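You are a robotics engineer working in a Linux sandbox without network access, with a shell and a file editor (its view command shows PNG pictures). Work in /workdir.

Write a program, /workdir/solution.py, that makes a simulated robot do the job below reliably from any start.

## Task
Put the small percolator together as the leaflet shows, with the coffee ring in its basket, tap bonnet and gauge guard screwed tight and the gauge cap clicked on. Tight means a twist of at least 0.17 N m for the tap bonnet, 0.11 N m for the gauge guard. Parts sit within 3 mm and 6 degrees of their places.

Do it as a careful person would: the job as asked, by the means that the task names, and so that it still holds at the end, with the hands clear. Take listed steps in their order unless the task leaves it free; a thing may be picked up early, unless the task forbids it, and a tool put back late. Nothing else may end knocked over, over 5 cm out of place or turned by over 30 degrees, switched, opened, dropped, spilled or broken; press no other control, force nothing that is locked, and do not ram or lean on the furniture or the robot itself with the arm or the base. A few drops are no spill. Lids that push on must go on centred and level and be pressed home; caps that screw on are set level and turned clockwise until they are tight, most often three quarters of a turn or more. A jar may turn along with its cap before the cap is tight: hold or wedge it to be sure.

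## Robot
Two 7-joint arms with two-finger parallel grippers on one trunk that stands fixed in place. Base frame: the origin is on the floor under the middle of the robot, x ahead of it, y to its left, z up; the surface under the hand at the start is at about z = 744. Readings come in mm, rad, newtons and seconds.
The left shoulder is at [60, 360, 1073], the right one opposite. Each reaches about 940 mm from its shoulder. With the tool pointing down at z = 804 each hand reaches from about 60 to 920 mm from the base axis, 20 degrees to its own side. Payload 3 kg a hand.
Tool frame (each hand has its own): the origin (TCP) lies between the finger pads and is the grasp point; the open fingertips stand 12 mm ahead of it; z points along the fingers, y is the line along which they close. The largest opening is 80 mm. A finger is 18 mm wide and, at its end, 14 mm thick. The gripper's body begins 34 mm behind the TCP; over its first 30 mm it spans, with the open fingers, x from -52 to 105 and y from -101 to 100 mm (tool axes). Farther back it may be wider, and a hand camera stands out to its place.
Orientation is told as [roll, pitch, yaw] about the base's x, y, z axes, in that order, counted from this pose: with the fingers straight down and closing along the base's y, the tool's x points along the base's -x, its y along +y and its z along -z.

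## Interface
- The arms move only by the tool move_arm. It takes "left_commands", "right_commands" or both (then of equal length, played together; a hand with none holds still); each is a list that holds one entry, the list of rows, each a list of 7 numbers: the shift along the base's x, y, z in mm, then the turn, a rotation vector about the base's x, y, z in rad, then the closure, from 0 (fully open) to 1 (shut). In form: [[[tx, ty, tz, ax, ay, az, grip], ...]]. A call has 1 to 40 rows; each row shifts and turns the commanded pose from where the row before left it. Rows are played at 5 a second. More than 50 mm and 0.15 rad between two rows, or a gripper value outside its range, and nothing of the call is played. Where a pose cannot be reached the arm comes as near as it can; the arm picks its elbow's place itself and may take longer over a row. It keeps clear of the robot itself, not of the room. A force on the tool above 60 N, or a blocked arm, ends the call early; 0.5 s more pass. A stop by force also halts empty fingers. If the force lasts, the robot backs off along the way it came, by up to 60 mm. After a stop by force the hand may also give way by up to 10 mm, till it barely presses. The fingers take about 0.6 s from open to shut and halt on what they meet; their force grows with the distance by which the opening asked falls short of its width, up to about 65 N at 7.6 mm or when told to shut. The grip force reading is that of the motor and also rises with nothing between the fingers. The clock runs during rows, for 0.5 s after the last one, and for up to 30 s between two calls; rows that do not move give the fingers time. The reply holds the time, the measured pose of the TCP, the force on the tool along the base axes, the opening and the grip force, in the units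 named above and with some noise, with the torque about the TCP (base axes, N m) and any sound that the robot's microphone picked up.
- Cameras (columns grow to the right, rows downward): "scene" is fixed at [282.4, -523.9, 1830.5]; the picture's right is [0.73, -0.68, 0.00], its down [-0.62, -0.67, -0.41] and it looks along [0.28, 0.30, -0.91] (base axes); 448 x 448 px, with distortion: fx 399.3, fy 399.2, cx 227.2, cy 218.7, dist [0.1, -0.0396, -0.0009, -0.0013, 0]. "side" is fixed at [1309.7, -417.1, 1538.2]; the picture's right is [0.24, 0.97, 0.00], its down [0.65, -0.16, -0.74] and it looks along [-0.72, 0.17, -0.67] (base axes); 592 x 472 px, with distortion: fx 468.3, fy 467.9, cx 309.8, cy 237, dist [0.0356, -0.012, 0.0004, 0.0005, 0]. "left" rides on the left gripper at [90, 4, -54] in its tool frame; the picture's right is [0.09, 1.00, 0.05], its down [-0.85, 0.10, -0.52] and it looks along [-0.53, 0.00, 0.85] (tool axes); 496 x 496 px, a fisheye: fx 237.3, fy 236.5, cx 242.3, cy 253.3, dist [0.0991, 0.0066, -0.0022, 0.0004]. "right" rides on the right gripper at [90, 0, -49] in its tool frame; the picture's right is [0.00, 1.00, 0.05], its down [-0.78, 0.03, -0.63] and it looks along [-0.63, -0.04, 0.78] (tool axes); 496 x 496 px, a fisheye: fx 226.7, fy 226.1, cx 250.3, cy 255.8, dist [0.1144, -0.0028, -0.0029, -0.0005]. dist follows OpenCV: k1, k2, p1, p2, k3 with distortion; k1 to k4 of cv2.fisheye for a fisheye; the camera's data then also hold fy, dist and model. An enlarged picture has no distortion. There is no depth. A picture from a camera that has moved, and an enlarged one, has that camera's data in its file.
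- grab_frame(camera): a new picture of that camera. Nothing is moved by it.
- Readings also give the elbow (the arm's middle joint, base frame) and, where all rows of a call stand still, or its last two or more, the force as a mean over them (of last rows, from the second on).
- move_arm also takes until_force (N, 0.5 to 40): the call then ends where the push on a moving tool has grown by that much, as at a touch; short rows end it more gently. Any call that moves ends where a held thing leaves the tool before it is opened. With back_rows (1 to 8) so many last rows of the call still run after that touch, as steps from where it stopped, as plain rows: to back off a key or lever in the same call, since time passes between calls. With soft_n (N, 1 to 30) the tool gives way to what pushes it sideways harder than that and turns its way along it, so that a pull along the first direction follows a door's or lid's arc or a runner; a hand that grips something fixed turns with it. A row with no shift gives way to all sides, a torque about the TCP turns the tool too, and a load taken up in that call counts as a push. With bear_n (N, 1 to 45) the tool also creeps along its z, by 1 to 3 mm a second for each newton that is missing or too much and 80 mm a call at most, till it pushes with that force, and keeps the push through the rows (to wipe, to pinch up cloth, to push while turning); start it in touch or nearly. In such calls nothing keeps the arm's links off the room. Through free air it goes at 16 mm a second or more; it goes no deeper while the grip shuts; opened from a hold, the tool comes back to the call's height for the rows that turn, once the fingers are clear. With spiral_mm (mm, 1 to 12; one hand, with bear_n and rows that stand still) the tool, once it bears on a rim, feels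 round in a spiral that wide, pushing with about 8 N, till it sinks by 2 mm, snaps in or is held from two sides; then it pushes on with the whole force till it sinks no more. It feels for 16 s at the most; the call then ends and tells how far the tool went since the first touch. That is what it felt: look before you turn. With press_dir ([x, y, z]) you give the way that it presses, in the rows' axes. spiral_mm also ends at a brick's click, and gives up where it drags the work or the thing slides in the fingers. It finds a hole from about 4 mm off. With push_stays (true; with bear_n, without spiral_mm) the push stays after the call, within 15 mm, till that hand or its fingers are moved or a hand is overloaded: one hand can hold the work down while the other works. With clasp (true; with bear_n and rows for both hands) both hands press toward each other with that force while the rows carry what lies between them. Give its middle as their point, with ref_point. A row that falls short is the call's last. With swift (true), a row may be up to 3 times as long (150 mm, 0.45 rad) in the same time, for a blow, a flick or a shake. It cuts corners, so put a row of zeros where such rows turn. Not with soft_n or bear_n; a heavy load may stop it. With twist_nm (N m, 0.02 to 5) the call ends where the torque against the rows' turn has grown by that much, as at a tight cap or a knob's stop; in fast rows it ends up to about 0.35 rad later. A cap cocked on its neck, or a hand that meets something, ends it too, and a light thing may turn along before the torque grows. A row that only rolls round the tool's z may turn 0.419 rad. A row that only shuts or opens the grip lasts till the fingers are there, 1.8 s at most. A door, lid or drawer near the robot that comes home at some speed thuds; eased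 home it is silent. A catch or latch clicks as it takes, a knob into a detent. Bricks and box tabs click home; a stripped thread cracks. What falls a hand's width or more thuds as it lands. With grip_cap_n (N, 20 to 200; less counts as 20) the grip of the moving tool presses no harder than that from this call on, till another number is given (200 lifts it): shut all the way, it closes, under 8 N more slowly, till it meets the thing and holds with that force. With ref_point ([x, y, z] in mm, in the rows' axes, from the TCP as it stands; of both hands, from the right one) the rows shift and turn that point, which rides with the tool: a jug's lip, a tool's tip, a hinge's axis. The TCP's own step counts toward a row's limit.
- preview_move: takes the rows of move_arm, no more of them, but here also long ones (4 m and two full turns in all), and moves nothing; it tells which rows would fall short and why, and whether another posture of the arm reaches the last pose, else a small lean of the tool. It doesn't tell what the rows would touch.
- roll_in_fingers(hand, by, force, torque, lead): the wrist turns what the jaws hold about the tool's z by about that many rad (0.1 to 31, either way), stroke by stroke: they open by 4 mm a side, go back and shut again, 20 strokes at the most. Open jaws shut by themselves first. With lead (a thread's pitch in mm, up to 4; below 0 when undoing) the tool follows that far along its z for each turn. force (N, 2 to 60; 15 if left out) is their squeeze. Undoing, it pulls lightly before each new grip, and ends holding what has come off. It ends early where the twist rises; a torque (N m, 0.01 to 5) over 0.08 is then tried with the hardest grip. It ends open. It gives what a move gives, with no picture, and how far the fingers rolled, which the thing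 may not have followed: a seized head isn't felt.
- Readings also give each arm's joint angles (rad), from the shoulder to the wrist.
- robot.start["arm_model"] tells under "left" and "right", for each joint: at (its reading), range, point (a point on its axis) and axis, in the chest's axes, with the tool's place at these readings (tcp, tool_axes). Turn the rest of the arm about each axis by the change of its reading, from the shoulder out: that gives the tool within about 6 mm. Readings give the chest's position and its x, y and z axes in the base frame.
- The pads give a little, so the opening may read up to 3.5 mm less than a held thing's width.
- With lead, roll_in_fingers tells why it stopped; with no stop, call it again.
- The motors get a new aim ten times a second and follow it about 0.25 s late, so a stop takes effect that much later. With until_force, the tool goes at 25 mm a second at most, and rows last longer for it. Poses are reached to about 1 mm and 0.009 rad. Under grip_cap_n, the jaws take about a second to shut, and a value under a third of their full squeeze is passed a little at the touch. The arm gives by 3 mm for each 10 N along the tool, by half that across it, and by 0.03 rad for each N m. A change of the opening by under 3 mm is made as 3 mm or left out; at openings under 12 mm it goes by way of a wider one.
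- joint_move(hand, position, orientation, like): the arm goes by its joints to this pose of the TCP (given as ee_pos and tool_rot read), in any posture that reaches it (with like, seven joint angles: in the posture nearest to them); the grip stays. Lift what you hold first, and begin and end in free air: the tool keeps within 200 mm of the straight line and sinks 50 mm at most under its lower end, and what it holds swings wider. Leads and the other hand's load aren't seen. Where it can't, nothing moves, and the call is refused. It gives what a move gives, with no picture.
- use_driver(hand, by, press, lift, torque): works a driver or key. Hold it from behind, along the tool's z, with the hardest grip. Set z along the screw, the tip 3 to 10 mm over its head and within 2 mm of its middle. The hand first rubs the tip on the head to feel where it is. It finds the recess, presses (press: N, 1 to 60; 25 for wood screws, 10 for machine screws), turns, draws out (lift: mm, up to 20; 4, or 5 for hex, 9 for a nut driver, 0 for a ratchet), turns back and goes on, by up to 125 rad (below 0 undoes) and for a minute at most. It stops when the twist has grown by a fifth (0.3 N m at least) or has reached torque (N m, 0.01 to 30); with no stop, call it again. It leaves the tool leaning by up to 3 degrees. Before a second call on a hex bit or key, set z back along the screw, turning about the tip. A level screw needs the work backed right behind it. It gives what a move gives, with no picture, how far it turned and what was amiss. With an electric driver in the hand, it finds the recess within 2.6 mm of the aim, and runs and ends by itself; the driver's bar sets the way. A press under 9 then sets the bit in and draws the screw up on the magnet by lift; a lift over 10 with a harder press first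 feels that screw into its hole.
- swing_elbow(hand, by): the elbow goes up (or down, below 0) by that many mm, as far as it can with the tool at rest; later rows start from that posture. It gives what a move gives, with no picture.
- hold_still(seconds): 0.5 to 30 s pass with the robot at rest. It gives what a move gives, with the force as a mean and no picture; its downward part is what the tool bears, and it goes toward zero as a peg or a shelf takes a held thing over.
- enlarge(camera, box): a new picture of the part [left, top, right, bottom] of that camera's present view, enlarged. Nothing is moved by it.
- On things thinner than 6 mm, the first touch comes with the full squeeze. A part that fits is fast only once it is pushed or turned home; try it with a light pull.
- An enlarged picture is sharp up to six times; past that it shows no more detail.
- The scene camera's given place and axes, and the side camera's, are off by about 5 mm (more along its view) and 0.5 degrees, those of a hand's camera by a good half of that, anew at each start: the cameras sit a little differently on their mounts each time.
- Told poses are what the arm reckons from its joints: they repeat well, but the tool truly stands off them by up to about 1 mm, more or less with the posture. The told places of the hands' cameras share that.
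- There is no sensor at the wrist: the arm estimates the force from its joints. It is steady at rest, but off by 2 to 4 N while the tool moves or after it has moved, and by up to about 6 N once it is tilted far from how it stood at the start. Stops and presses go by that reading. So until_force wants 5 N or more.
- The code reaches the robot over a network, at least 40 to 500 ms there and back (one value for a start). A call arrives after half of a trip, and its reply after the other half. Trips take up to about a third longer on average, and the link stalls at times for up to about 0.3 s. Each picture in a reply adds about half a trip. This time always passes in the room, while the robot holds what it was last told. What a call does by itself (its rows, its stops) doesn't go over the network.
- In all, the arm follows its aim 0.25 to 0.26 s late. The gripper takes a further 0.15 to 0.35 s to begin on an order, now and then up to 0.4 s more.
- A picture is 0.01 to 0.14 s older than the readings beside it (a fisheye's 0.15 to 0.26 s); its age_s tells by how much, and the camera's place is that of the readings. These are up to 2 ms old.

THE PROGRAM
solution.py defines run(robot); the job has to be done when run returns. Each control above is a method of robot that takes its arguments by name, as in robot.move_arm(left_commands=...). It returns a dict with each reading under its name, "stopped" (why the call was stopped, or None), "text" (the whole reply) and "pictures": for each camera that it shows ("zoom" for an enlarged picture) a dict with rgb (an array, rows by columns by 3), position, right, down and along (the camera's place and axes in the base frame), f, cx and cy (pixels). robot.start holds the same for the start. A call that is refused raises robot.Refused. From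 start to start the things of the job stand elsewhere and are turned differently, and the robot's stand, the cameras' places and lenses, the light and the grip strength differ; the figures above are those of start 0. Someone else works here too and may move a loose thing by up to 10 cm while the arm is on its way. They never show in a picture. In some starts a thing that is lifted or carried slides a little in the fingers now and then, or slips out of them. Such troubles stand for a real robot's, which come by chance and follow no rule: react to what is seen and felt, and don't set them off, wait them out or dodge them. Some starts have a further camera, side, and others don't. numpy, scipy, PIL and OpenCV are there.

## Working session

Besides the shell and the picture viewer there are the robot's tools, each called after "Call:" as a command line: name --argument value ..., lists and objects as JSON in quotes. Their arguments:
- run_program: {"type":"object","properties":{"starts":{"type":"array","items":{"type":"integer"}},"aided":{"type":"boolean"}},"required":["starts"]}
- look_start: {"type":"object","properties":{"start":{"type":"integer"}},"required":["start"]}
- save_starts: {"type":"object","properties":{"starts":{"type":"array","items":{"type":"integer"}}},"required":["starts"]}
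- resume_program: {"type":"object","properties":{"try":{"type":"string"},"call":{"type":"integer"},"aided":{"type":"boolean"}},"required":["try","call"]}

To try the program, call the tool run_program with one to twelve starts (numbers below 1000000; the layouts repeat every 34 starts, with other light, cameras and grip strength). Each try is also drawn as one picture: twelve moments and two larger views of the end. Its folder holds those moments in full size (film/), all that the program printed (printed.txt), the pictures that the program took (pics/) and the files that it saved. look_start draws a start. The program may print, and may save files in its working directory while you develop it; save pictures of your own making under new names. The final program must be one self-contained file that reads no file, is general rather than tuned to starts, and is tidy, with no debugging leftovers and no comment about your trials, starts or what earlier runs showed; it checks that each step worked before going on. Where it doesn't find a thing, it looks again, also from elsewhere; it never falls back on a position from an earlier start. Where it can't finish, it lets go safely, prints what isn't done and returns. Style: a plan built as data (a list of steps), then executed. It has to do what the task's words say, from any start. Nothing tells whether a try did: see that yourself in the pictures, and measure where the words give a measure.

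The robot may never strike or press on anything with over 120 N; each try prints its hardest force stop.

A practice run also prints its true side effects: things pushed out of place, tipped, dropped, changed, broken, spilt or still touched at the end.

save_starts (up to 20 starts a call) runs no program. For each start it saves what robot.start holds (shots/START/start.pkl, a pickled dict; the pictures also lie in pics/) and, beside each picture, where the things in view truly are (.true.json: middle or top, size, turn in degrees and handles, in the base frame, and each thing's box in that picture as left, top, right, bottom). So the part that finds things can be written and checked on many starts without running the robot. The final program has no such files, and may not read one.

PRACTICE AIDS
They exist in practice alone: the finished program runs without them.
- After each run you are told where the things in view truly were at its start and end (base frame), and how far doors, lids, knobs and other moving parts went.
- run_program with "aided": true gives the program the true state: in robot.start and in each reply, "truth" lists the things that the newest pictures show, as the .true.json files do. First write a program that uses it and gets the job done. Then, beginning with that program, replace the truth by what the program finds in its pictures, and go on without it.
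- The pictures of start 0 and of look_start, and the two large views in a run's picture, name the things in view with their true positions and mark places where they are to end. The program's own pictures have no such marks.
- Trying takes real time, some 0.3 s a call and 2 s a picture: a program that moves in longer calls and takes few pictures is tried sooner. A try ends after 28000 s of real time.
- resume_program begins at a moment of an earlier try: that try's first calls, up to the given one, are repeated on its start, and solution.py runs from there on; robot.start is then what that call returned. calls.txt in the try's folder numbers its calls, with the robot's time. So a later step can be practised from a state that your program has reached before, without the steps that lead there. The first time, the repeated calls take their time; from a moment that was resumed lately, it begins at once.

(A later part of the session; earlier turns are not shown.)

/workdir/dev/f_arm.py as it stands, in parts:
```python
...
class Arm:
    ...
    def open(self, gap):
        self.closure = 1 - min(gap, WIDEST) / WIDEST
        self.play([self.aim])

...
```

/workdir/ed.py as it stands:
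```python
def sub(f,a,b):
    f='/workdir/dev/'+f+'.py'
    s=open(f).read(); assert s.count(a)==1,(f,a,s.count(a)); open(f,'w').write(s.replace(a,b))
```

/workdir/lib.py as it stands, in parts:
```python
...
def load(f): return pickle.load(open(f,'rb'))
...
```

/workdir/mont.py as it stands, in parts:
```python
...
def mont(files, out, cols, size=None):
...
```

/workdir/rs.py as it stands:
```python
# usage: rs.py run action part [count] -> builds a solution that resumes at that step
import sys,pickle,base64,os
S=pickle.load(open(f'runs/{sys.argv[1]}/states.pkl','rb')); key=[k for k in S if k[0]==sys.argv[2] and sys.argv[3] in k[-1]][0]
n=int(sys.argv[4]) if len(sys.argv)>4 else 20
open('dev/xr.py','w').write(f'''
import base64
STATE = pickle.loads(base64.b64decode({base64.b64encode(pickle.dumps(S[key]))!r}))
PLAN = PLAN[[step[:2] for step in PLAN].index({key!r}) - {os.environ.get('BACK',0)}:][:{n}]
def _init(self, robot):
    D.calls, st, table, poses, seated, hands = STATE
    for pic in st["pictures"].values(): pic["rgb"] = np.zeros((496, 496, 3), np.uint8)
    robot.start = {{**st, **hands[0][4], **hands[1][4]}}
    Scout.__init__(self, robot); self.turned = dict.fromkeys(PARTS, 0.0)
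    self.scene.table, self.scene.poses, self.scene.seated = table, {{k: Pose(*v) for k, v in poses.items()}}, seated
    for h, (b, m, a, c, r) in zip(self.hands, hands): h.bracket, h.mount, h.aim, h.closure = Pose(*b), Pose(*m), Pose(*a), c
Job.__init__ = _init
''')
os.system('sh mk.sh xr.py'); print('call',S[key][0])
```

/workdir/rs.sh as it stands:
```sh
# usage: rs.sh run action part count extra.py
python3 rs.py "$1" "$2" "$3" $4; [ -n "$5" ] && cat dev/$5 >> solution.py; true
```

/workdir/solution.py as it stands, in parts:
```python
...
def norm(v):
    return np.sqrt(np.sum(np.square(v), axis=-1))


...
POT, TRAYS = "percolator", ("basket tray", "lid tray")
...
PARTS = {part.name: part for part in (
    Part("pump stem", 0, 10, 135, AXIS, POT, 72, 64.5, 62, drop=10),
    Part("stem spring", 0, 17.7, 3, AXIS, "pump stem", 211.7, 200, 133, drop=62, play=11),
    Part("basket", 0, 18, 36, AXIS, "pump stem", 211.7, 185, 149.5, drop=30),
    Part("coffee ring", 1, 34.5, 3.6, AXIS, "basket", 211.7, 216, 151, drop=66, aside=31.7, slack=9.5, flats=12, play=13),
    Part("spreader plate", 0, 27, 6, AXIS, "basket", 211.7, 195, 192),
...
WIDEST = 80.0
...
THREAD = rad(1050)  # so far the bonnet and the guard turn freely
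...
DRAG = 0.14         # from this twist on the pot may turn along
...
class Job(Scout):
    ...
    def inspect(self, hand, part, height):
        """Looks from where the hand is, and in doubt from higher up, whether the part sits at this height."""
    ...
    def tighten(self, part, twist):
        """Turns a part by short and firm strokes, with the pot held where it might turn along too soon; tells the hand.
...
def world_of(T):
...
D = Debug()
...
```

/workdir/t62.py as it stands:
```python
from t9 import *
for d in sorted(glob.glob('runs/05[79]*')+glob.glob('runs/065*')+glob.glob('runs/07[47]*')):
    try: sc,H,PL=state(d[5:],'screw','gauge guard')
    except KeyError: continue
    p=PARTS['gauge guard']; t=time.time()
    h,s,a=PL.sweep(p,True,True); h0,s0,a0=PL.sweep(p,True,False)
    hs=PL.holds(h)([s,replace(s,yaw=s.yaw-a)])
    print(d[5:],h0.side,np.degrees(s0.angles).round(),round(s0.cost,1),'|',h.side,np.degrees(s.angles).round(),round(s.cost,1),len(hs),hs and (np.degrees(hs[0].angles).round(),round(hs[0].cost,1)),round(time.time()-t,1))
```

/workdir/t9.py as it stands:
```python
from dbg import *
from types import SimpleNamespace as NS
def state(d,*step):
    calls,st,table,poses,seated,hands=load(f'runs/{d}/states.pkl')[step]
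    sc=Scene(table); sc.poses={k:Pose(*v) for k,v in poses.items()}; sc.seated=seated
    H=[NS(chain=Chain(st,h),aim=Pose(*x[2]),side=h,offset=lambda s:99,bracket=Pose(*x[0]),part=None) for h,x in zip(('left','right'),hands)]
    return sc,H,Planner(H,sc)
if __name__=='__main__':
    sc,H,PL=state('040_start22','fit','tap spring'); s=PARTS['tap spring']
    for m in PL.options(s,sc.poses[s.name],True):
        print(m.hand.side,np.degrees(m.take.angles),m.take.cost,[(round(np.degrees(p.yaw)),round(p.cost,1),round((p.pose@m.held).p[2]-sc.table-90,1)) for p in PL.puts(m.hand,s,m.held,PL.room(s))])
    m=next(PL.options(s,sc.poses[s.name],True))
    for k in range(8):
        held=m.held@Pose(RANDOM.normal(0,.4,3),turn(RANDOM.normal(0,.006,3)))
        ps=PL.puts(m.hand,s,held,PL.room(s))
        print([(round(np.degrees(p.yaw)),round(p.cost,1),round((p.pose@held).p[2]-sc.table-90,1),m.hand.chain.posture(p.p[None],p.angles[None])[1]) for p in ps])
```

```bash
cd /workdir && export OMP_NUM_THREADS=1 OPENBLAS_NUM_THREADS=1 && sed -i 's/^from types import SimpleNamespace as NS/class NS:\n    def __init__(s,**k): s.__dict__.update(k)/' t9.py && python3 t62.py
```

```text
057_start128 right [15.  0.  8.] 0.2 | left [-5.  0. 15.] 2.9 4 (array([150.,   0.,  20.]), np.float64(-3.1)) 2.0
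057_start129 right [10.  0.  8.] 0.2 | left [-25.   0.  28.] 5.5 6 (array([135.,   0.,  20.]), np.float64(-4.2)) 1.3
057_start130 right [35.  0.  8.] 0.2 | right [35.  0.  8.] 0.2 2 (array([-150.,    0.,   20.]), np.float64(-1.6)) 1.4
057_start131 right [30.  0.  8.] 0.2 | right [30.  0.  8.] 0.2 0 [] 1.3
057_start132 right [35.  0.  8.] 0.2 | right [35.  0.  8.] 0.2 0 [] 1.3
057_start133 right [35.  0.  8.] 0.2 | right [35.  0.  8.] 0.2 0 [] 1.3
057_start134 right [50.  0.  8.] 0.2 | right [50.  0.  8.] 0.2 3 (array([-150.,    0.,   35.]), np.float64(-0.4)) 1.3
057_start135 right [55.  0.  8.] 0.2 | right [65.  0. 15.] 0.7 1 (array([-90.,   0.,  35.]), np.float64(0.1)) 1.4
059_start140 right [95.  0. 15.] 0.7 | right [100.   0.  15.] 0.7 1 (array([-90.,   0.,  35.]), np.float64(0.1)) 1.3
059_start141 right [30.  0. 15.] 0.6 | right [30.  0. 15.] 0.6 2 (array([-150.,    0.,   20.]), np.float64(-2.3)) 1.2
059_start142 right [35.  0.  8.] 0.2 | right [35.  0.  8.] 0.2 5 (array([-150.,    0.,   20.]), np.float64(-2.4)) 1.2
059_start143 right [85.  0.  8.] 0.3 | right [85.  0.  8.] 0.3 0 [] 0.8
059_start145 right [65.  0.  8.] 0.2 | right [65.  0.  8.] 0.2 0 [] 1.2
059_start146 right [35.  0.  8.] 0.2 | right [80.  0. 28.] 3.8 1 (array([-75.,   0.,  35.]), np.float64(0.4)) 2.0
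059_start147 right [15.  0. 15.] 0.6 | left [ 0.  0. 15.] 3.3 4 (array([165.,   0.,  35.]), np.float64(-0.9)) 1.9
065_start148 right [90.  0.  8.] 0.2 | right [90.  0.  8.] 0.2 1 (array([-105.,    0.,   35.]), np.float64(0.3)) 1.2
065_start149 right [30.  0.  8.] 0.2 | right [45.  0.  8.] 1.2 1 (array([-120.,    0.,   35.]), np.float64(-0.2)) 1.3
065_start150 right [100.   0.   8.] 0.2 | right [100.   0.   8.] 0.2 2 (array([-105.,    0.,   35.]), np.float64(-0.8)) 1.3
065_start151 right [60.  0.  8.] 0.2 | right [70.  0.  8.] 0.2 1 (array([-90.,   0.,  35.]), np.float64(-0.7)) 1.3
065_start152 right [50.  0.  8.] 0.2 | right [50.  0.  8.] 0.2 5 (array([-135.,    0.,   20.]), np.float64(-2.6)) 1.3
065_start153 right [50.  0.  8.] 0.2 | right [75.  0. 28.] 2.3 1 (array([-75.,   0.,  35.]), np.float64(1.0)) 1.7
065_start154 right [10.  0.  8.] 0.2 | right [30.  0. 15.] 0.6 1 (array([-135.,    0.,   35.]), np.float64(-0.0)) 1.3
065_start155 right [35.  0.  8.] 0.2 | right [60.  0. 22.] 1.5 1 (array([-90.,   0.,  35.]), np.float64(0.5)) 1.5
074_start156 right [5. 0. 8.] 1.2 | left [0. 0. 8.] 1.6 5 (array([165.,   0.,  20.]), np.float64(-3.1)) 1.8
074_start157 right [25.  0.  8.] 0.2 | left [20.  0.  8.] 1.3 1 (array([180.,   0.,  20.]), np.float64(-3.1)) 1.5
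074_start158 right [35.  0.  8.] 0.2 | right [35.  0.  8.] 0.2 0 [] 1.2
074_start160 right [40.  0.  8.] 0.3 | right [40.  0.  8.] 0.3 1 (array([-120.,    0.,   35.]), np.float64(-0.2)) 1.2
074_start162 right [15.  0.  8.] 0.2 | left [-5.  0. 15.] 2.9 3 (array([150.,   0.,  20.]), np.float64(-3.0)) 1.9
074_start2027 right [20.  0.  8.] 0.2 | right [40.  0. 15.] 0.6 1 (array([-120.,    0.,   35.]), np.float64(0.9)) 1.4
077_start163 right [10.  0.  8.] 0.2 | right [10.  0.  8.] 0.2 0 [] 1.3
077_start164 right [20.  0.  8.] 1.2 | right [35.  0. 15.] 0.6 2 (array([-135.,    0.,   20.]), np.float64(-3.1)) 1.3
077_start165 right [30.  0.  8.] 0.2 | right [30.  0.  8.] 0.2 0 [] 1.3
077_start166 right [40.  0.  8.] 0.2 | right [40.  0.  8.] 0.2 0 [] 1.3
077_start167 right [15.  0. 15.] 0.6 | right [15.  0. 15.] 0.6 0 [] 1.3
077_start168 right [60.  0.  8.] 0.2 | right [60.  0.  8.] 0.2 6 (array([-120.,    0.,   20.]), np.float64(-2.7)) 1.4
```

```bash
cd /workdir && python3 - <<'E'
from ed import sub
sub('j_job','''    def tighten(self, part, twist):
        """Turns a part by short and firm strokes, with the pot held where it might turn along too soon; tells the hand.

        It is tight once it has twice borne well over this twist, or has borne that and dragged the pot round."""
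        scene, squeeze, felt, hold = self.scene, 620, [0.0], twist > DRAG
''','''    def tighten(self, part, twist, hold):
        """Turns a part by short and firm strokes, if asked with the pot held; tells the hand and whether the part is tight.

        It is tight once it has twice borne well over this twist, or has borne that and dragged a pot round that cannot be held."""
        scene, squeeze, felt = self.scene, 620, [0.0]
''')
sub('j_job','''or swung and max(felt) > twist:
                    return hand
                if norm(scene.poses[POT].p - pot.p) > 22:
''','''or swung and hold and max(felt) > twist:
                    return hand, True
                if swung and not hold or norm(scene.poses[POT].p - pot.p) > 20:
''')
sub('j_job','''            print(f"Not quite done: the {part.name} was not felt to be tight.")
        return hand
''','''        return hand, False
''')
sub('j_job','''                if self.inspect(self.tighten(part, twist), part, part.home):
                    return
''','''                for hold in [False] * (twist < DRAG) + [True]:
                    hand, tight = self.tighten(part, twist, hold)
                    if tight:
                        break
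                if self.inspect(hand, part, part.home):
                    return tight or print(f"Not quite done: the {name} was not felt to be tight.")
''')
E
cat > dev/x11.py <<'E'

import os
_old = Job.__init__
def _init2(self, robot):
    real = dict(robot.start)
    _old(self, robot)
    D.calls = CALL
    for h in self.hands:
        h.reply = real; h.aim = h.pose; h.closure = 1 - min(h.gap, WIDEST) / WIDEST
    for c in ("scene", "left", "right"): robot.grab_frame(camera=c)
    W = world_of(D.T)
    self.scene.poses.update({n: W[n] for n in W if n not in TRAYS})
    self.scene.seated = list(PARTS)[:list(PARTS).index(PLAN[0][1]) + (PLAN[0][0] != "fit")]
    self.turned = dict.fromkeys(PARTS, THREAD)
Job.__init__ = _init2
E
sh rs.sh 080_start3008 fit "stem spring" 1 x11.py; cat >> solution.py <<'E'
CALL = 588
PLAN = [("screw", "gauge guard", 0.11)]
E
```

```text
2554 ../solution.py
call 75
```

Call:
resume_program --try "079_start3008" --call 588 --aided true

```text
start 3008: the program ran to its end; ended at 1043 s after 50 calls; force stops 0; side effects: none; picture: runs/081_start3008/film.png
truly, at the start (base frame, mm): pump stem middle [549.0, 118.0, 822.0], turned -55.0 degrees; stem spring middle [382.0, 234.0, 755.0], turned -76.0 degrees; coffee basket middle [483.0, 268.0, 772.0], turned 99.0 degrees; coffee filter ring middle [440.0, -320.0, 756.0], turned 51.0 degrees; spreader plate middle [400.0, 136.0, 755.0], turned -35.0 degrees; percolator lid middle [585.0, -396.0, 771.0], turned 84.0 degrees; tap seat cup middle [391.0, 288.0, 766.0], turned 30.0 degrees; tap spring middle [341.0, 243.0, 754.0], turned 33.0 degrees; sight tube middle [535.0, -271.0, 811.0], turned 27.0 degrees; tap bonnet middle [344.0, 281.0, 763.0], turned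 -176.0 degrees; gauge guard middle [625.0, -270.0, 810.0], turned 145.0 degrees; gauge cap middle [420.0, -484.0, 759.0], turned -104.0 degrees; small percolator middle [581.0, -81.0, 856.0], turned -96.0 degrees; percolator leaflet middle [793.0, 253.0, 876.0], turned -93.0 degrees; basket tray middle [451.0, 193.0, 749.0], turned -84.0 degrees; lid tray middle [534.0, -378.0, 755.0], turned -85.0 degrees
truly, at the end (base frame, mm): pump stem middle [619.0, -97.0, 880.0], turned -64.0 degrees; stem spring middle [619.0, -97.0, 884.0], turned -86.0 degrees; coffee basket middle [619.0, -98.0, 917.0], turned 90.0 degrees; coffee filter ring middle [619.0, -98.0, 904.0], turned 51.0 degrees; spreader plate middle [619.0, -98.0, 943.0], turned -43.0 degrees; percolator lid middle [619.0, -98.0, 984.0], turned 75.0 degrees; tap seat cup middle [493.0, -64.0, 836.0], turned 157.0 degrees; tap spring middle [493.0, -64.0, 840.0], turned 160.0 degrees; sight tube middle [534.0, -271.0, 811.0], turned 27.0 degrees; tap bonnet middle [494.0, -64.0, 860.0], turned -128.0 degrees; gauge guard middle [522.0, -165.0, 888.0], turned 121.0 degrees; gauge cap middle [420.0, -484.0, 759.0], turned -104.0 degrees
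```

```bash
cd /workdir; cut -c1-200 runs/081*/log.txt
```

```text
 591    0 STEP screw gauge guard 0.11
 592  972   travel right [ 520.72 -166.4   988.21] [55.  0.  8.]
 594  974     centre gauge guard m 0.78 s 1.00 d [ 0.4 -0.3  0.3] lean 0.0 err [ 0.4 -0.3  0.3] #0
 594  974    TRUE [ 2.32 -0.35 82.5 ] tilt 0 yaw 157.0 pot [610.29 -85.47 743.  ] -97.0
 595  974     pot percolator m 0.59 s 0.46 d [-0.1 -0.1  0.3] lean 0.0 err [-0.4  1.8  0.3] #1
 597  977     centre gauge guard m 0.66 s 1.00 d [-0.1  0.2  0. ] lean 0.0 err [ 0.4 -0.1  0.4] #2
 597  977    TRUE [ 2.32 -0.35 82.5 ] tilt 0 yaw 157.0 pot [610.29 -85.47 743.  ] -97.0
 598  977     pot percolator m 0.56 s 0.48 d [-0.  -0.   0.3] lean 0.0 err [-0.4  2.1  0.6] #3
 600  982   stroke 15 grip 28.57 F [-0.1 -1.6  3.4] T 0.15 twist 0.01
 601  982     centre gauge guard m 0.77 s 1.00 d [ 0.1 -0.9  0.3] lean 0.0 err [-0.2 -0.2  0.7] #4
 601  982    TRUE [ 1.32 -0.47 82.5 ] tilt 0 yaw 142.0 pot [610.29 -85.47 743.  ] -97.0
 602  982     pot percolator m 0.58 s 0.45 d [-0.1 -0.1 -0.1] lean 0.0 err [-0.9  1.   0.5] #5
 605  989   stroke 15 grip 28.57 F [-2.8  2.5  0.2] T 0.3 twist 0.29
 606  989     centre gauge guard m 0.70 s 1.00 d [ 0.2  0.4 -0.3] lean 0.0 err [-0.1  0.2  0.3] #6
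 606  989    TRUE [ 0.86 -0.48 82.5 ] tilt 0 yaw 128.0 pot [611.22 -86.97 743.  ] -98.0
 607  989     pot percolator m 0.58 s 0.45 d [-0.1 -0.1 -0. ] lean 0.0 err [-0.4  1.1  0.4] #7
 610  995   stroke 7 grip 28.57 F [-1.6  1.1  0.1] T 0.22 twist 0.18
 611  995     centre gauge guard m 0.83 s 1.00 d [-0.4 -0.2  0.2] lean 0.0 err [-0.4  0.1  0.5] #8
 611  995    TRUE [ 0.92  0.63 82.5 ] tilt 0 yaw 121.0 pot [620.53 -97.38 743.  ] -105.0
 612  995     pot percolator m 0.54 s 0.51 d [ 0.  -0.1  0.2] lean 0.0 err [-1.4  0.5  0.7] #9
 614  997     centre gauge guard m 0.90 s 1.00 d [ 0.4 -0.2  0.1] lean 0.0 err [ 0.  -0.1  0.7] #10
 614  997    TRUE [ 0.92  0.63 82.5 ] tilt 0 yaw 121.0 pot [620.53 -97.38 743.  ] -105.0
 615  997     pot percolator m 0.65 s 0.46 d [ 0.  -0.1  0. ] lean 0.0 err [-0.9  0.3  0.7] #11
 616  999   travel right [ 521.46 -166.69  989.68] [45.  0. 15.]
 618 1000     centre gauge guard m 0.83 s 1.00 d [-0.2 -0.   0.1] lean 0.0 err [-0.2 -0.1  0.8] #12
 618 1000    TRUE [ 0.92  0.63 82.5 ] tilt 0 yaw 121.0 pot [620.53 -97.38 743.  ] -105.0
 619 1000     pot percolator m 0.63 s 0.47 d [ 0.  -0.1  0.1] lean 0.0 err [-1.1  0.3  0.8] #13
 621 1003     centre gauge guard m 0.80 s 1.00 d [ 0.1  0.  -0.1] lean 0.0 err [-0.1 -0.1  0.7] #14
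 621 1003    TRUE [ 0.92  0.63 82.5 ] tilt 0 yaw 121.0 pot [620.53 -97.38 743.  ] -105.0
 622 1003     pot percolator m 0.59 s 0.55 d [-0.  -0.1 -0.2] lean 0.0 err [-1.2  0.3  0.7] #15
 622 1003   HOLD left [-135.    0.   20.] 56.26
 626 1019    > move_arm stopped in row 12 (left hand): the force on the tool changed by as much as was asked; the commanded pose now lies on the row's line, as far along as the tool got
 627 1021   holds [-0.34 -0.4  -9.77] [-4.4  0.9 35.8]
 629 1026   stroke 15 grip 28.57 F [1.6 2.6 0.8] T 0.48 twist 0.48
 630 1026     centre gauge guard m 0.68 s 1.00 d [ 0.2  1.  -0.4] lean 0.0 err [-0.4  0.   0.3] #16
 630 1026    TRUE [ 1.18 -0.34 82.5 ] tilt 0 yaw 121.0 pot [620.53 -97.38 743.  ] -105.0
 634 1036     centre gauge guard m 0.71 s 1.00 d [ 0.3 -0.2 -0.1] lean 0.0 err [-0.1 -0.2  0.2] #17
 634 1036    TRUE [ 1.18 -0.34 82.5 ] tilt 0 yaw 121.0 pot [620.53 -97.38 743.  ] -105.0
 635 1036     pot percolator m 0.63 s 0.48 d [-0.1 -0.1 -0.1] lean 0.0 err [-0.8  0.8  0.6] #18
 636 1036     pot percolator m 0.52 s 0.37 d [ 0.3 -0.3 -0.3] lean 0.0 err [-0.6  0.4  0.2] #19
 636 1036     inspect gauge guard m 0.75 s 1.00 d [-0.3  0.4 -0.2] lean 0.2 err [ 0.1 -0.2  0.1] #20
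 636 1036   off [ 0.37 -0.27 -0.06] 0.19
 636 1036    TRUE [ 1.18 -0.34 82.5 ] tilt 0 yaw 121.0 pot [620.53 -97.38 743.  ] -105.0
 638 1043 END
```

```bash
cd /workdir && cat > t63.py <<'E'
import glob,json,sys,os
d='runs/'+sys.argv[1]; lo,hi=int(sys.argv[2]),int(sys.argv[3])
calls=[l.split() for l in open(d+'/calls.txt')]
pc=[c for c in calls if c[3] in('enlarge','grab_frame')]
pics=[p for p in sorted(glob.glob(d+'/pics/*.json')) if not os.path.basename(p).startswith('000')]
print(len(pc),len(pics))
for c,p in zip(pc,pics):
    if lo<=int(c[0])<=hi:
        j=json.load(open(p)); print(c[0],c[1],os.path.basename(p)[:-5],[round(x) for x in j['position']],round(j['f']),end=' | ')
E
python3 t63.py 079_start3009 130 330; cat mont.py
```

```text
317 317
144 181.2 168_zoom [672, -466, 842] 290 | 147 186.8 172_zoom [729, -204, 1103] 289 | 148 187.0 173_right [729, -204, 1103] 264 | 149 187.1 174_zoom [729, -204, 1103] 339 | 152 190.3 177_zoom [781, -234, 1057] 180 | 154 193.4 179_zoom [782, -235, 1048] 287 | 157 196.2 182_zoom [781, -234, 1082] 297 | 158 196.4 183_zoom [781, -234, 1082] 716 | 159 196.6 185_right [781, -234, 1082] 264 | 161 198.1 187_zoom [782, -234, 1127] 905 | 162 198.2 188_right [782, -234, 1127] 264 | 163 199.1 189_zoom [782, -234, 1127] 617 | 169 217.8 196_zoom [797, -238, 1105] 389 | 172 230.4 200_zoom [798, -238, 1105] 387 | 175 242.6 204_zoom [801, -238, 1106] 392 | 178 254.4 208_zoom [797, -238, 1104] 384 | 181 266.5 211_zoom [800, -235, 1105] 385 | 184 278.7 215_zoom [799, -237, 1104] 388 | 187 290.9 219_zoom [799, -236, 1105] 386 | 190 303.5 222_zoom [799, -237, 1103] 387 | 193 315.5 226_zoom [800, -237, 1104] 388 | 196 327.5 229_zoom [801, -239, 1105] 393 | 197 327.8 230_zoom [801, -239, 1105] 393 | 203 344.8 237_zoom [810, -220, 1104] 384 | 206 356.0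 241_zoom [803, -222, 1103] 371 | 209 368.0 244_zoom [809, -220, 1105] 380 | 212 377.7 248_zoom [804, -222, 1108] 374 | 215 390.0 251_zoom [807, -221, 1104] 382 | 218 401.3 255_zoom [802, -223, 1102] 373 | 221 412.2 258_zoom [803, -223, 1103] 373 | 224 424.0 262_zoom [805, -221, 1105] 376 | 227 435.2 265_zoom [804, -223, 1106] 374 | 230 446.8 269_zoom [809, -219, 1109] 385 | 231 447.0 270_zoom [809, -219, 1109] 385 | 236 461.1 275_zoom [808, -221, 1113] 404 | 239 472.2 279_zoom [807, -221, 1111] 404 | 242 482.7 282_zoom [808, -222, 1113] 410 | 245 494.2 286_zoom [810, -221, 1112] 407 | 248 505.9 289_zoom [812, -218, 1113] 422 | 251 517.7 292_zoom [813, -219, 1111] 416 | 254 529.3 296_zoom [809, -220, 1112] 404 | 257 540.9 299_zoom [808, -221, 1113] 414 | 260 552.7 302_zoom [814, -217, 1114] 425 | 263 563.1 306_zoom [809, -221, 1113] 404 | 264 563.3 307_zoom [809, -221, 1113] 404 | 269 579.2 312_zoom [815, -208, 1104] 383 | 272 590.5 316_zoom [810, -210, 1103] 375 | 275 602.1 319_zoom [813, -208, 1103] 378 | 278 613.6 322_zoom [809, -212, 1102] 372 | 281 624.9 326_zoom [810, -210, 1103] 374 | 284 634.5 329_zoom [810, -211, 1107] 374 | 288 645.3 333_right [483, 76, 976] 264 | 289 645.5 334_zoom [483, 76, 976] 1566 | 291 647.3 336_right [483, 76, 872] 264 | 292 647.5 337_zoom [483, 76, 872] 1039 | 293 647.9 338_zoom [483, 76, 872] 451 | 295 652.3 340_zoom [484, 77, 813] 259 | 297 654.8 342_zoom [484, 77, 813] 259 | 300 660.6 346_zoom [732, -190, 1071] 257 | 301 660.7 347_right [732, -190, 1071] 264 | 302 660.9 348_zoom [732, -190, 1071] 224 | 304 663.2 350_zoom [678, -232, 1029] 116 | 307 669.7 353_zoom [677, -231, 1001] 257 | 310 672.5 356_zoom [677, -231, 1029] 260 | 311 672.7 357_zoom [677, -231, 1029] 352 | 312 672.8 358_right [677, -231, 1029] 264 | 315 678.1 361_right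 [677, -464, 976] 264 | 317 680.2 363_right [677, -464, 874] 264 | 318 680.4 364_zoom [677, -464, 874] 312 | 320 683.6 366_zoom [676, -464, 838] 224 | 322 686.1 368_zoom [676, -463, 838] 222 | 325 691.8 371_zoom [728, -236, 1109] 224 | 326 691.9 372_right [728, -236, 1109] 264 | 327 692.0 373_zoom [728, -236, 1109] 206 | 329 694.5 375_zoom [665, -163, 1066] 116 | import sys, cv2, numpy as np
def mont(files, out, cols, size=None):
    ims=[cv2.imread(f) if isinstance(f,str) else f for f in files]
    if size is None: size=(max(i.shape[1] for i in ims), max(i.shape[0] for i in ims))
    o=[]
    for i in ims:
        s=min(size[0]/i.shape[1], size[1]/i.shape[0])
        j=cv2.resize(i,(int(i.shape[1]*s),int(i.shape[0]*s)),interpolation=cv2.INTER_AREA if s<1 else cv2.INTER_CUBIC) if s!=1 else i
        c=np.zeros((size[1],size[0],3),np.uint8); c[:j.shape[0],:j.shape[1]]=j; o.append(c)
    while len(o)%cols: o.append(np.zeros_like(o[0]))
    cv2.imwrite(out,np.vstack([np.hstack(o[r:r+cols]) for r in range(0,len(o),cols)]))
if __name__=='__main__':
    mont(sys.argv[3:],sys.argv[1],int(sys.argv[2]))
```

```bash
cd /workdir && python3 - <<'E'
from mont import mont
mont([f'runs/079_start3009/pics/{n}_zoom.png' for n in (189,196,200,204,208,215,229,237,248,269,306,329)],'v/r3009.png',4,(320,320))
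E
grep -h "STRAY\|brushed" runs/077*/log.txt runs/080_start3009/log.txt | cut -c1-150
```

```text
 170  222   STRAY [-0.21 -0.33] 0.73 [764.0, -320.0, 910.0] [765.0, -320.0, 898.0]
 185  242   STRAY [0.71 0.14] 0.58 [653.0, -97.0, 909.0] [652.0, -97.0, 896.0]
 170  244   STRAY [0.82 0.32] 0.69 [663.0, -366.0, 917.0] [662.0, -366.0, 905.0]
 158  226   STRAY [-1.22 -0.77] 0.69 [737.0, -284.0, 911.0] [738.0, -283.0, 898.0]
 155  221   STRAY [-1.42  0.11] 0.7 [663.0, -320.0, 915.0] [665.0, -320.0, 902.0]
 167  196   STRAY [-0.5   0.56] 0.59 [561.0, -68.0, 922.0] [561.0, -69.0, 910.0]
 149  193   STRAY [-0.22  0.98] 0.78 [740.0, -182.0, 914.0] [740.0, -182.0, 902.0]
```

View /workdir/v/r3009.png

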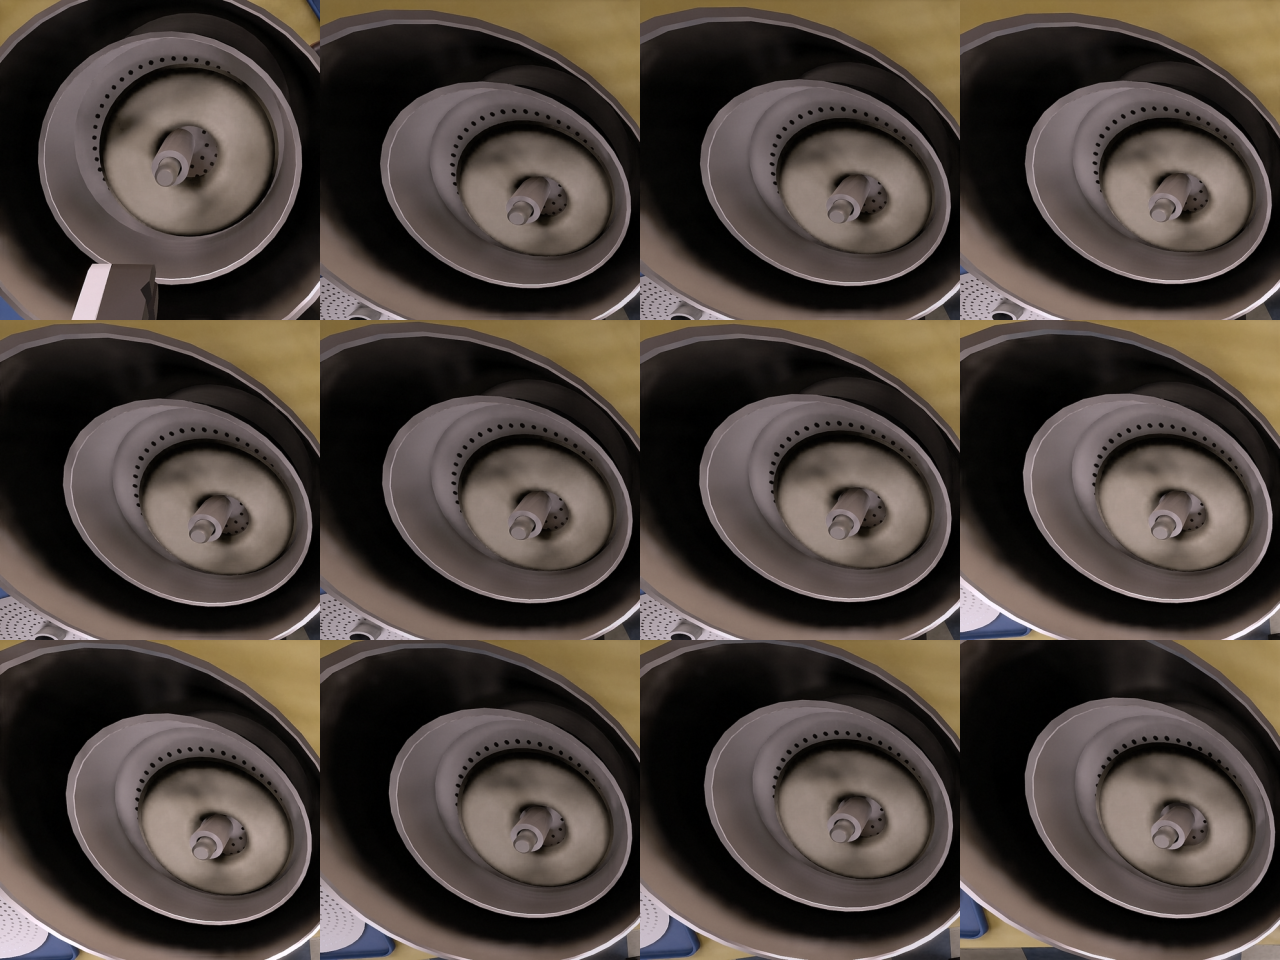

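```bash
cd /workdir && sh rs.sh 080_start3009 slide "ring" 1 x11.py; cat >> solution.py <<'E'
CALL = 162
_brush = Job.brush
def brush(self, part, shift):
    global LEFT
    LEFT -= 1
    if LEFT < 0: raise SystemError("enough")
    return _brush(self, part, shift)
Job.brush = brush; LEFT = 1
E
```

```text
2554 ../solution.py
call 148
```

Call:
resume_program --try "079_start3009" --call 162 --aided true

```text
start 3009: the program ran to its end; ended at 320 s after 38 calls; force stops 0; side effects: none; picture: runs/082_start3009/film.png
truly, at the start (base frame, mm): pump stem middle [738.0, 148.0, 820.0], turned 48.0 degrees; stem spring middle [667.0, 106.0, 753.0], turned 72.0 degrees; coffee basket middle [661.0, 231.0, 769.0], turned -77.0 degrees; coffee filter ring middle [632.0, -411.0, 754.0], turned 44.0 degrees; spreader plate middle [559.0, 126.0, 753.0], turned -115.0 degrees; percolator lid middle [764.0, -483.0, 768.0], turned 125.0 degrees; tap seat cup middle [551.0, 302.0, 764.0], turned -116.0 degrees; tap spring middle [519.0, 310.0, 752.0], turned 135.0 degrees; sight tube middle [717.0, -376.0, 808.0], turned 138.0 degrees; tap bonnet middle [553.0, 231.0, 761.0], turned -2.0 degrees; gauge guard middle [793.0, -332.0, 807.0], turned -152.0 degrees; gauge cap middle [598.0, -530.0, 757.0], turned -106.0 degrees; small percolator middle [713.0, -179.0, 853.0], turned -95.0 degrees; basket tray middle [619.0, 186.0, 747.0], turned -88.0 degrees; lid tray middle [711.0, -465.0, 753.0], turned -85.0 degrees
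truly, at the end (base frame, mm): pump stem middle [741.0, -181.0, 878.0], turned 47.0 degrees; stem spring middle [741.0, -180.0, 882.0], turned 69.0 degrees; coffee basket middle [741.0, -180.0, 914.0], turned -93.0 degrees; coffee filter ring middle [739.0, -182.0, 902.0], turned 45.0 degrees; spreader plate middle [559.0, 126.0, 753.0], turned -115.0 degrees; percolator lid middle [764.0, -483.0, 768.0], turned 125.0 degrees; tap seat cup middle [551.0, 302.0, 764.0], turned -116.0 degrees; tap spring middle [519.0, 310.0, 752.0], turned 135.0 degrees; sight tube middle [717.0, -376.0, 808.0], turned 138.0 degrees; tap bonnet middle [553.0, 231.0, 761.0], turned -2.0 degrees; gauge guard middle [793.0, -332.0, 807.0], turned -152.0 degrees; gauge cap middle [598.0, -530.0, 757.0], turned -106.0 degrees; small percolator middle [713.0, -179.0, 853.0], turned -95.0 degrees; lid tray middle [711.0, -465.0, 753.0], turned -85.0 degrees
Traceback (most recent call last):
  File "solution.py", line 2540, in run
    try: _run(robot)
         ~~~~^^^^^^^
  File "solution.py", line 2461, in run
    getattr(job, action)(*details)
    ~~~~~~~~~~~~~~~~~~~~^^^^^^^^^^
  File "solution.py", line 2288, in slide
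    hand = self.brush(part, shift)
  File "solution.py", line 2575, in brush
    if LEFT < 0: raise SystemError("enough")
                 ^^^^^^^^^^^^^^^^^^^^^^^^^^^
SystemError: enough
```

```bash
cd /workdir; cut -c1-200 runs/082*/log.txt | head -50; cat dev/e_plan.py | sed -n 1,133p; cat dev/d_hand.py
```

```text
 165    0 STEP slide coffee ring
 166    0     stray coffee ring m 0.68 s 0.94 d [ 1.3  1.  -0.1] lean 0.0 err [ 1.3  1.  -1.2] #0
 166    0   STRAY [6.06 3.91] 0.8 [740.0, -181.0, 914.0] [734.0, -185.0, 902.0]
 167  202   travel right [ 706.4  -251.62 1056.35] [180.  15.   0.]
 170  213   brushed 0.5 [ 1.05 -1.    0.05] [-3.2  0.9  0.5]
 172  216     stray coffee ring m 0.61 s 0.94 d [ 0.3 -0.2 -0.1] lean 0.0 err [ 0.5  0.8 -1.5] #1
 172  216   STRAY [6.04 4.1 ] 0.77 [740.0, -181.0, 914.0] [735.0, -185.0, 902.0]
 173  223    > move_arm stopped in row 29 (right hand): the force on the tool changed by as much as was asked; the commanded pose now lies on the row's line, as far along as the tool got
 173  223   brushed -0.3 [-5.83 -5.51  0.15] [-0.2 -0.1  1.9]
 175  227     stray coffee ring m 0.57 s 0.94 d [ 0.4  0.2 -0.1] lean 0.0 err [ 0.9 -0.  -1.6] #2
 175  227   STRAY [5.97 4.12] 0.78 [741.0, -180.0, 914.0] [735.0, -184.0, 902.0]
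 176  236   brushed 0.7 [ 1.31 -1.32  0.15] [-1.2  0.9  0.4]
 178  239     stray coffee ring m 0.62 s 0.94 d [ 0.8  0.8 -0.1] lean 0.0 err [ 0.7  0.8 -1.3] #3
 178  239   STRAY [5.14 3.46] 0.75 [741.0, -180.0, 914.0] [736.0, -184.0, 902.0]
 179  248   brushed 0.7 [ 0.12 -1.48  0.25] [0.  1.1 0.6]
 181  251     stray coffee ring m 0.62 s 0.94 d [-0.  -0.2 -0.1] lean 0.0 err [ 0.7  0.6 -1.3] #4
 181  251   STRAY [5.15 3.46] 0.76 [741.0, -180.0, 914.0] [736.0, -184.0, 902.0]
 182  258    > move_arm stopped in row 32 (right hand): the force on the tool changed by as much as was asked; the commanded pose now lies on the row's line, as far along as the tool got
 182  258   brushed -0.1 [-5.98 -3.49 -0.05] [-1.1  1.6  1.4]
 184  262     stray coffee ring m 0.58 s 0.94 d [ 1.   0.9 -0.1] lean 0.0 err [ 0.7  0.5 -1.4] #5
 184  262   STRAY [4.36 2.89] 0.74 [741.0, -180.0, 914.0] [737.0, -183.0, 902.0]
 185  270   brushed 0.9 [-1.39 -0.5  -0.25] [-0.6 -0.6 -0.1]
 187  274     stray coffee ring m 0.56 s 0.95 d [-0.3 -0.1 -0.1] lean 0.0 err [ 0.4  0.4 -1.5] #6
 187  274   STRAY [4.35 2.95] 0.75 [741.0, -180.0, 914.0] [737.0, -183.0, 902.0]
 188  282    > move_arm stopped in row 35 (right hand): the force on the tool changed by as much as was asked; the commanded pose now lies on the row's line, as far along as the tool got
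 188  282   brushed 0.1 [-2.58 -2.53  0.45] [-1.2  0.2  3. ]
 190  286     stray coffee ring m 0.62 s 0.94 d [ 1.8  0.8 -0.1] lean 0.0 err [ 1.3  0.2 -1.2] #7
 190  286   STRAY [2.95 2.01] 0.74 [741.0, -180.0, 914.0] [738.0, -182.0, 902.0]
 191  294   brushed 1.1 [-1.18  0.04  0.65] [-2.8 -1.2  2.4]
 193  297     stray coffee ring m 0.60 s 0.95 d [ 0.5  0.2 -0.1] lean 0.0 err [ 0.8  0.3 -1.5] #8
 193  297   STRAY [2.49 1.52] 0.75 [741.0, -180.0, 914.0] [739.0, -182.0, 902.0]
 194  305   brushed 0.3 [0.23 0.   0.75] [-0.6  0.2  0.2]
 196  308     stray coffee ring m 0.62 s 0.95 d [-0.   0.1 -0.1] lean 0.0 err [ 0.7  0.4 -1.4] #9
 196  308   STRAY [2.53 1.49] 0.73 [741.0, -180.0, 914.0] [739.0, -182.0, 902.0]
 197  316   brushed -0.5 [0.71 0.02 1.55] [-0.8 -1.4  4.2]
 199  320     stray coffee ring m 0.60 s 0.95 d [-0.   0.2 -0.1] lean 0.0 err [ 0.7  0.6 -1.5] #10
 199  320   STRAY [2.53 1.45] 0.74 [741.0, -180.0, 914.0] [739.0, -182.0, 902.0]
 200  320     stray coffee ring m 0.62 s 0.95 d [-0.1  0.2 -0.1] lean 0.0 err [ 0.6  0.8 -1.4] #11
 200  320   STRAY [2.52 1.44] 0.74 [741.0, -180.0, 914.0] [739.0, -182.0, 902.0]
 200  320 Traceback (most recent call last):   File "solution.py", line 2540, in run     try: _run(robot)          ~~~~^^^^^^^   File "solution.py", line 2461, in run     getattr(job, action)(*details
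 200  320 END
# ---------------------------------------------------------------- planning

WIDEST = 80.0
EMPTY = 1.5     # shut fingers that are nearer to each other hold nothing
PAD = 3.5       # the pads' middle lies this far ahead of the TCP
RELEASE = 8.0   # the fingers open by this much to let go
HOVER = 8.0     # a part is lined up this far over what it goes onto
PEEP = 120.0    # a hand in the pot rises by so much to look into it
CLEAR = 185.0   # this far over the table the hand clears all loose parts
HIGH = 335.0    # and this far it clears everything
HAND = np.concatenate([
    box_points((-21, -101, -60), (21, 101, -34), 14), box_points((-29, -101, -105), (29, 101, -70), 18),
    box_points((-52, -17, -82), (-30, 17, -44), 13), box_points((30, -26, -92), (107, 26, -46), 15),
    (46 * level(span(0, 2 * pi, 0.3)) + span(-230, -110, 20)[:, None, None] * UP).reshape(-1, 3),
    box_points((-25, -88, -160), (25, 88, -125), 25)])
HAND_BALLS = [(0, 0, -5, 28), (75, 0, -68, 42), (0, 0, -65, 54), (0, 70, -70, 48), (0, -70, -70, 48),
              (0, 0, -140, 50), (0, 60, -142, 38), (0, -60, -142, 38), (0, 0, -200, 55)]
YAWS, FINE_YAWS = np.arange(24) * pi / 12, np.arange(72) * pi / 36
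TILTS = np.radians([-54, -48, -42, -36, -29, -22, -15, -8, 0, 8, 15, 22, 28])
# Ever more awkward ways to take a part where there is little room, in degrees.
ROLLS, SKEWS = ([0], [-7, 7], [-14, -10, 10, 14], [-22, -18, 18, 22]), (0, 18, 34, 90, 72, 46, 56)


def finger_points(inner, outer):
    """The room that both fingers take at openings between inner and outer."""
    one = np.concatenate([
        box_points((-9, inner / 2 + 3, -5), (9, outer / 2 + 14, 12), 4.5),
        box_points((-10, inner / 2 + 12, -34), (10, outer / 2 + 25, -16), 7)])
    return np.r_[one, one * vec(1, -1, 1)]


class Relief:
    """How high things stand over the table, as a map."""

    CELL, CORNER, SIZE = 2.0, vec(-100, -1000), (700, 1000)

    def __init__(self, table, clouds):
        points = np.concatenate([np.zeros((1, 3)), *clouds])
        self.maps = {0: np.full(self.SIZE, table, np.float32)}
        np.maximum.at(self.maps[0], self.cells(points), points[:, 2].astype(np.float32))

    def cells(self, points):
        index = np.rint((points[..., :2] - self.CORNER) / self.CELL).astype(int)
        return index[..., 0].clip(0, self.SIZE[0] - 1), index[..., 1].clip(0, self.SIZE[1] - 1)

    def lack(self, points, aside, above):
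        """By how much each set of points must rise to keep these distances."""
        if aside not in self.maps:
            size = 2 * ceil(aside / self.CELL) + 1
            disc = cv2.getStructuringElement(cv2.MORPH_ELLIPSE, (size, size))
            self.maps[aside] = cv2.dilate(self.maps[0], disc)
        return np.max(self.maps[aside][self.cells(points)] + above - points[..., 2], -1)


@dataclass(frozen=True)
class Stance:
    """A pose of one hand, and how awkward it is."""
    p: np.ndarray
    yaw: float
    roll: float = 0.0
    tilt: float = 0.0
    cost: float = 0.0

    @property
    def angles(self):
        return vec(self.yaw, self.roll, self.tilt)

    @cached_property
    def pose(self):
        return Pose(self.p, attitude(self.angles))

    def shifted(self, shift):
        return replace(self, p=self.p + shift)

    def distance(self, other):
        return norm(self.p - other.p) + 100 * norm(wrap(self.angles - other.angles))


def stance_of(pose):
    return Stance(pose.p, *Rotation.from_matrix(pose.R @ TOOL_DOWN).as_euler("ZXY") * (1, 1, -1))


def righting(held):
    """The hand's roll and tilt at which a part held like this is upright."""
    x, y, z = held.axis
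    return np.arcsin(y), atan2(-x, -z)


def opening(part, skew):
    """How far the fingers open to take a part that lies between them at this angle."""
    return part.play + (part.width + 18 * abs(sin(skew))) / cos(skew)


def pinched(part, tool, pose):
    """A part's pose in the tool's frame once the pads have centred it, and swung it square if it lies."""
    held = tool.inverse() @ pose
    swing = fallen(pose) * part.skew(held) * unit(np.cross((0, 1, 0), held.axis))
    grasp = held.out(part.shape.middle if part.swivel else held.into(PAD * UP)[2] * UP)
    return Pose(vec(grasp[0], -part.aside, grasp[2]), turn(swing)) @ held.shifted(-grasp)


def load_of(part, held):
    return np.r_[finger_points(part.width, part.width), held.out(part.shape.cloud[::7])]


def carried(points, p, R):
    return p[:, None] + points @ R.transpose(0, 2, 1)


def rate(chain, relief, p, angles, fingers, rise, top, margin=5):
    """The stances that can be had at most `rise` above p and left upward to `top`, best first."""
    R = attitude(angles)
    hand, tips = carried(HAND, p, R), carried(fingers, p, R)
    lack = np.maximum(relief.lack(hand, margin, 3.5), relief.lack(tips, 2, 1.2)).clip(0)
    keep = (lack <= rise) & (norm(p - chain.shoulder) < 1050) & (norm(p[:, :2] - chain.shoulder[:2] * (1, -1)) > 370)
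    if not keep.any():
        return []
    cramped = ((relief.lack(hand, 14, 9) > lack).astype(float) + (relief.lack(hand, 9, 5) > lack)
               + 4 * (relief.lack(hand, 5, 3) > lack) + 1.5 * (relief.lack(tips, 5, 0) > lack + 3))[keep]
    p, angles, lack = (p + lack[:, None] * UP)[keep], angles[keep], lack[keep]
    angles[:, 0] = chain.unwrap(p, angles[:, 0])
    q, slack = chain.posture(p, angles)
    high = np.c_[p[:, :2], np.maximum(p[:, 2] + 30, np.broadcast_to(top, keep.shape)[keep])]
    slack = np.minimum(slack, chain.posture(high, angles)[1] + 0.04)
    arm = chain.underside(q)
    fine = (slack > 0.016 * margin) & (relief.lack(arm, 2 * margin + 4, margin) <= 0)
    across = (0.3 - p[:, 1] / chain.shoulder[1]).clip(0)
    cost = (cramped + (relief.lack(arm, 30, 30) > 0) + (norm(angles[:, 1:] * (2, 1)) / rad(20)) ** 2
            + 4 * lack / (rise + 2) + 2 * (1 - slack / 0.4).clip(0) ** 2
            + 0.03 * q[:, 6] ** 2 + 0.5 * q[:, 4] ** 2 + 2 * across ** 2)
    return [Stance(p[i], *angles[i], cost[i]) for i in np.argsort(cost) if fine[i]]


@lru_cache
def hand_shape(gap):
    """The hand at this opening, with the edges of its fingers that its own camera sees."""
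    a, z, t, g = 8.85, -5.0, 9.5, 3.8
    ends = np.array([
        ((a, 0, z), (a, t, z)), ((a, t, z), (a, t, 8)), ((a, 0, z), (a, 0, g - 2.2)), ((a, 14.4, z), (a, 14.4, 8)),
        ((a, 0, g - 2.2), (a, 1.6, g)), ((a, 1.6, g), (a, 0, g + 2.2)), ((a, 0, z), (2.2, 0, z)),
        ((2.2, 0, z), (0, 1.6, z)), ((0, 1.6, z), (-2.2, 0, z)), ((-2.2, 0, z), (-a, 0, z)),
        ((-a, 0, z), (-a, 8.4, z)), ((-a, 8.4, z), (a, 8.4, z)), ((8.55, 1, 10.4), (8.55, t, 10.4)),
        ((9.86, 25.7, -21), (9.86, 25.7, -31)), ((8.74, 15.26, z), (9.86, 25.7, -21)),
        ((-a, 8.4, z), (-10.36, 18.1, -24))]) + vec(0, gap / 2, 0)
    pieces = [Block((-30, -110, -100), (22, 110, -33)), Lines(np.r_[ends, ends * (1, -1, 1)], 1.0)]
    for at in (ORIGIN, upright((0, 0, 0), pi)):
        pieces += [Block((-8.3, gap / 2 + 1.7, -4.9), (8.3, gap / 2 + 14.2, 10.2), at),
                   Block((-8.3, -4, 0), (8.3, 2.5, 38), at @ Pose(vec(0, gap / 2 + 12, -6), turn(vec(-2.62, 0, 0))))]
    return Shape(*pieces)


def find_mount(views, tool, gap):
    """How a hand's camera truly sits, from enlarged views of its open fingers."""
    shape, camera = Shape(hand_shape(gap).pieces[1], rough=0.12), views[0].camera
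    shifts = lattice(*[span(-9, 9, 0.9)] * 3)
    guesses = scan(shape, shifts, [tool], views, 0.5, 3)
    fit = best_of(Fitting(shape, guess, views, [4] * 3 + [0.014] * 3).solve(1.0) for guess in guesses)
    return camera.inverse() @ tool @ fit.pose.inverse() @ camera, fit.match
```

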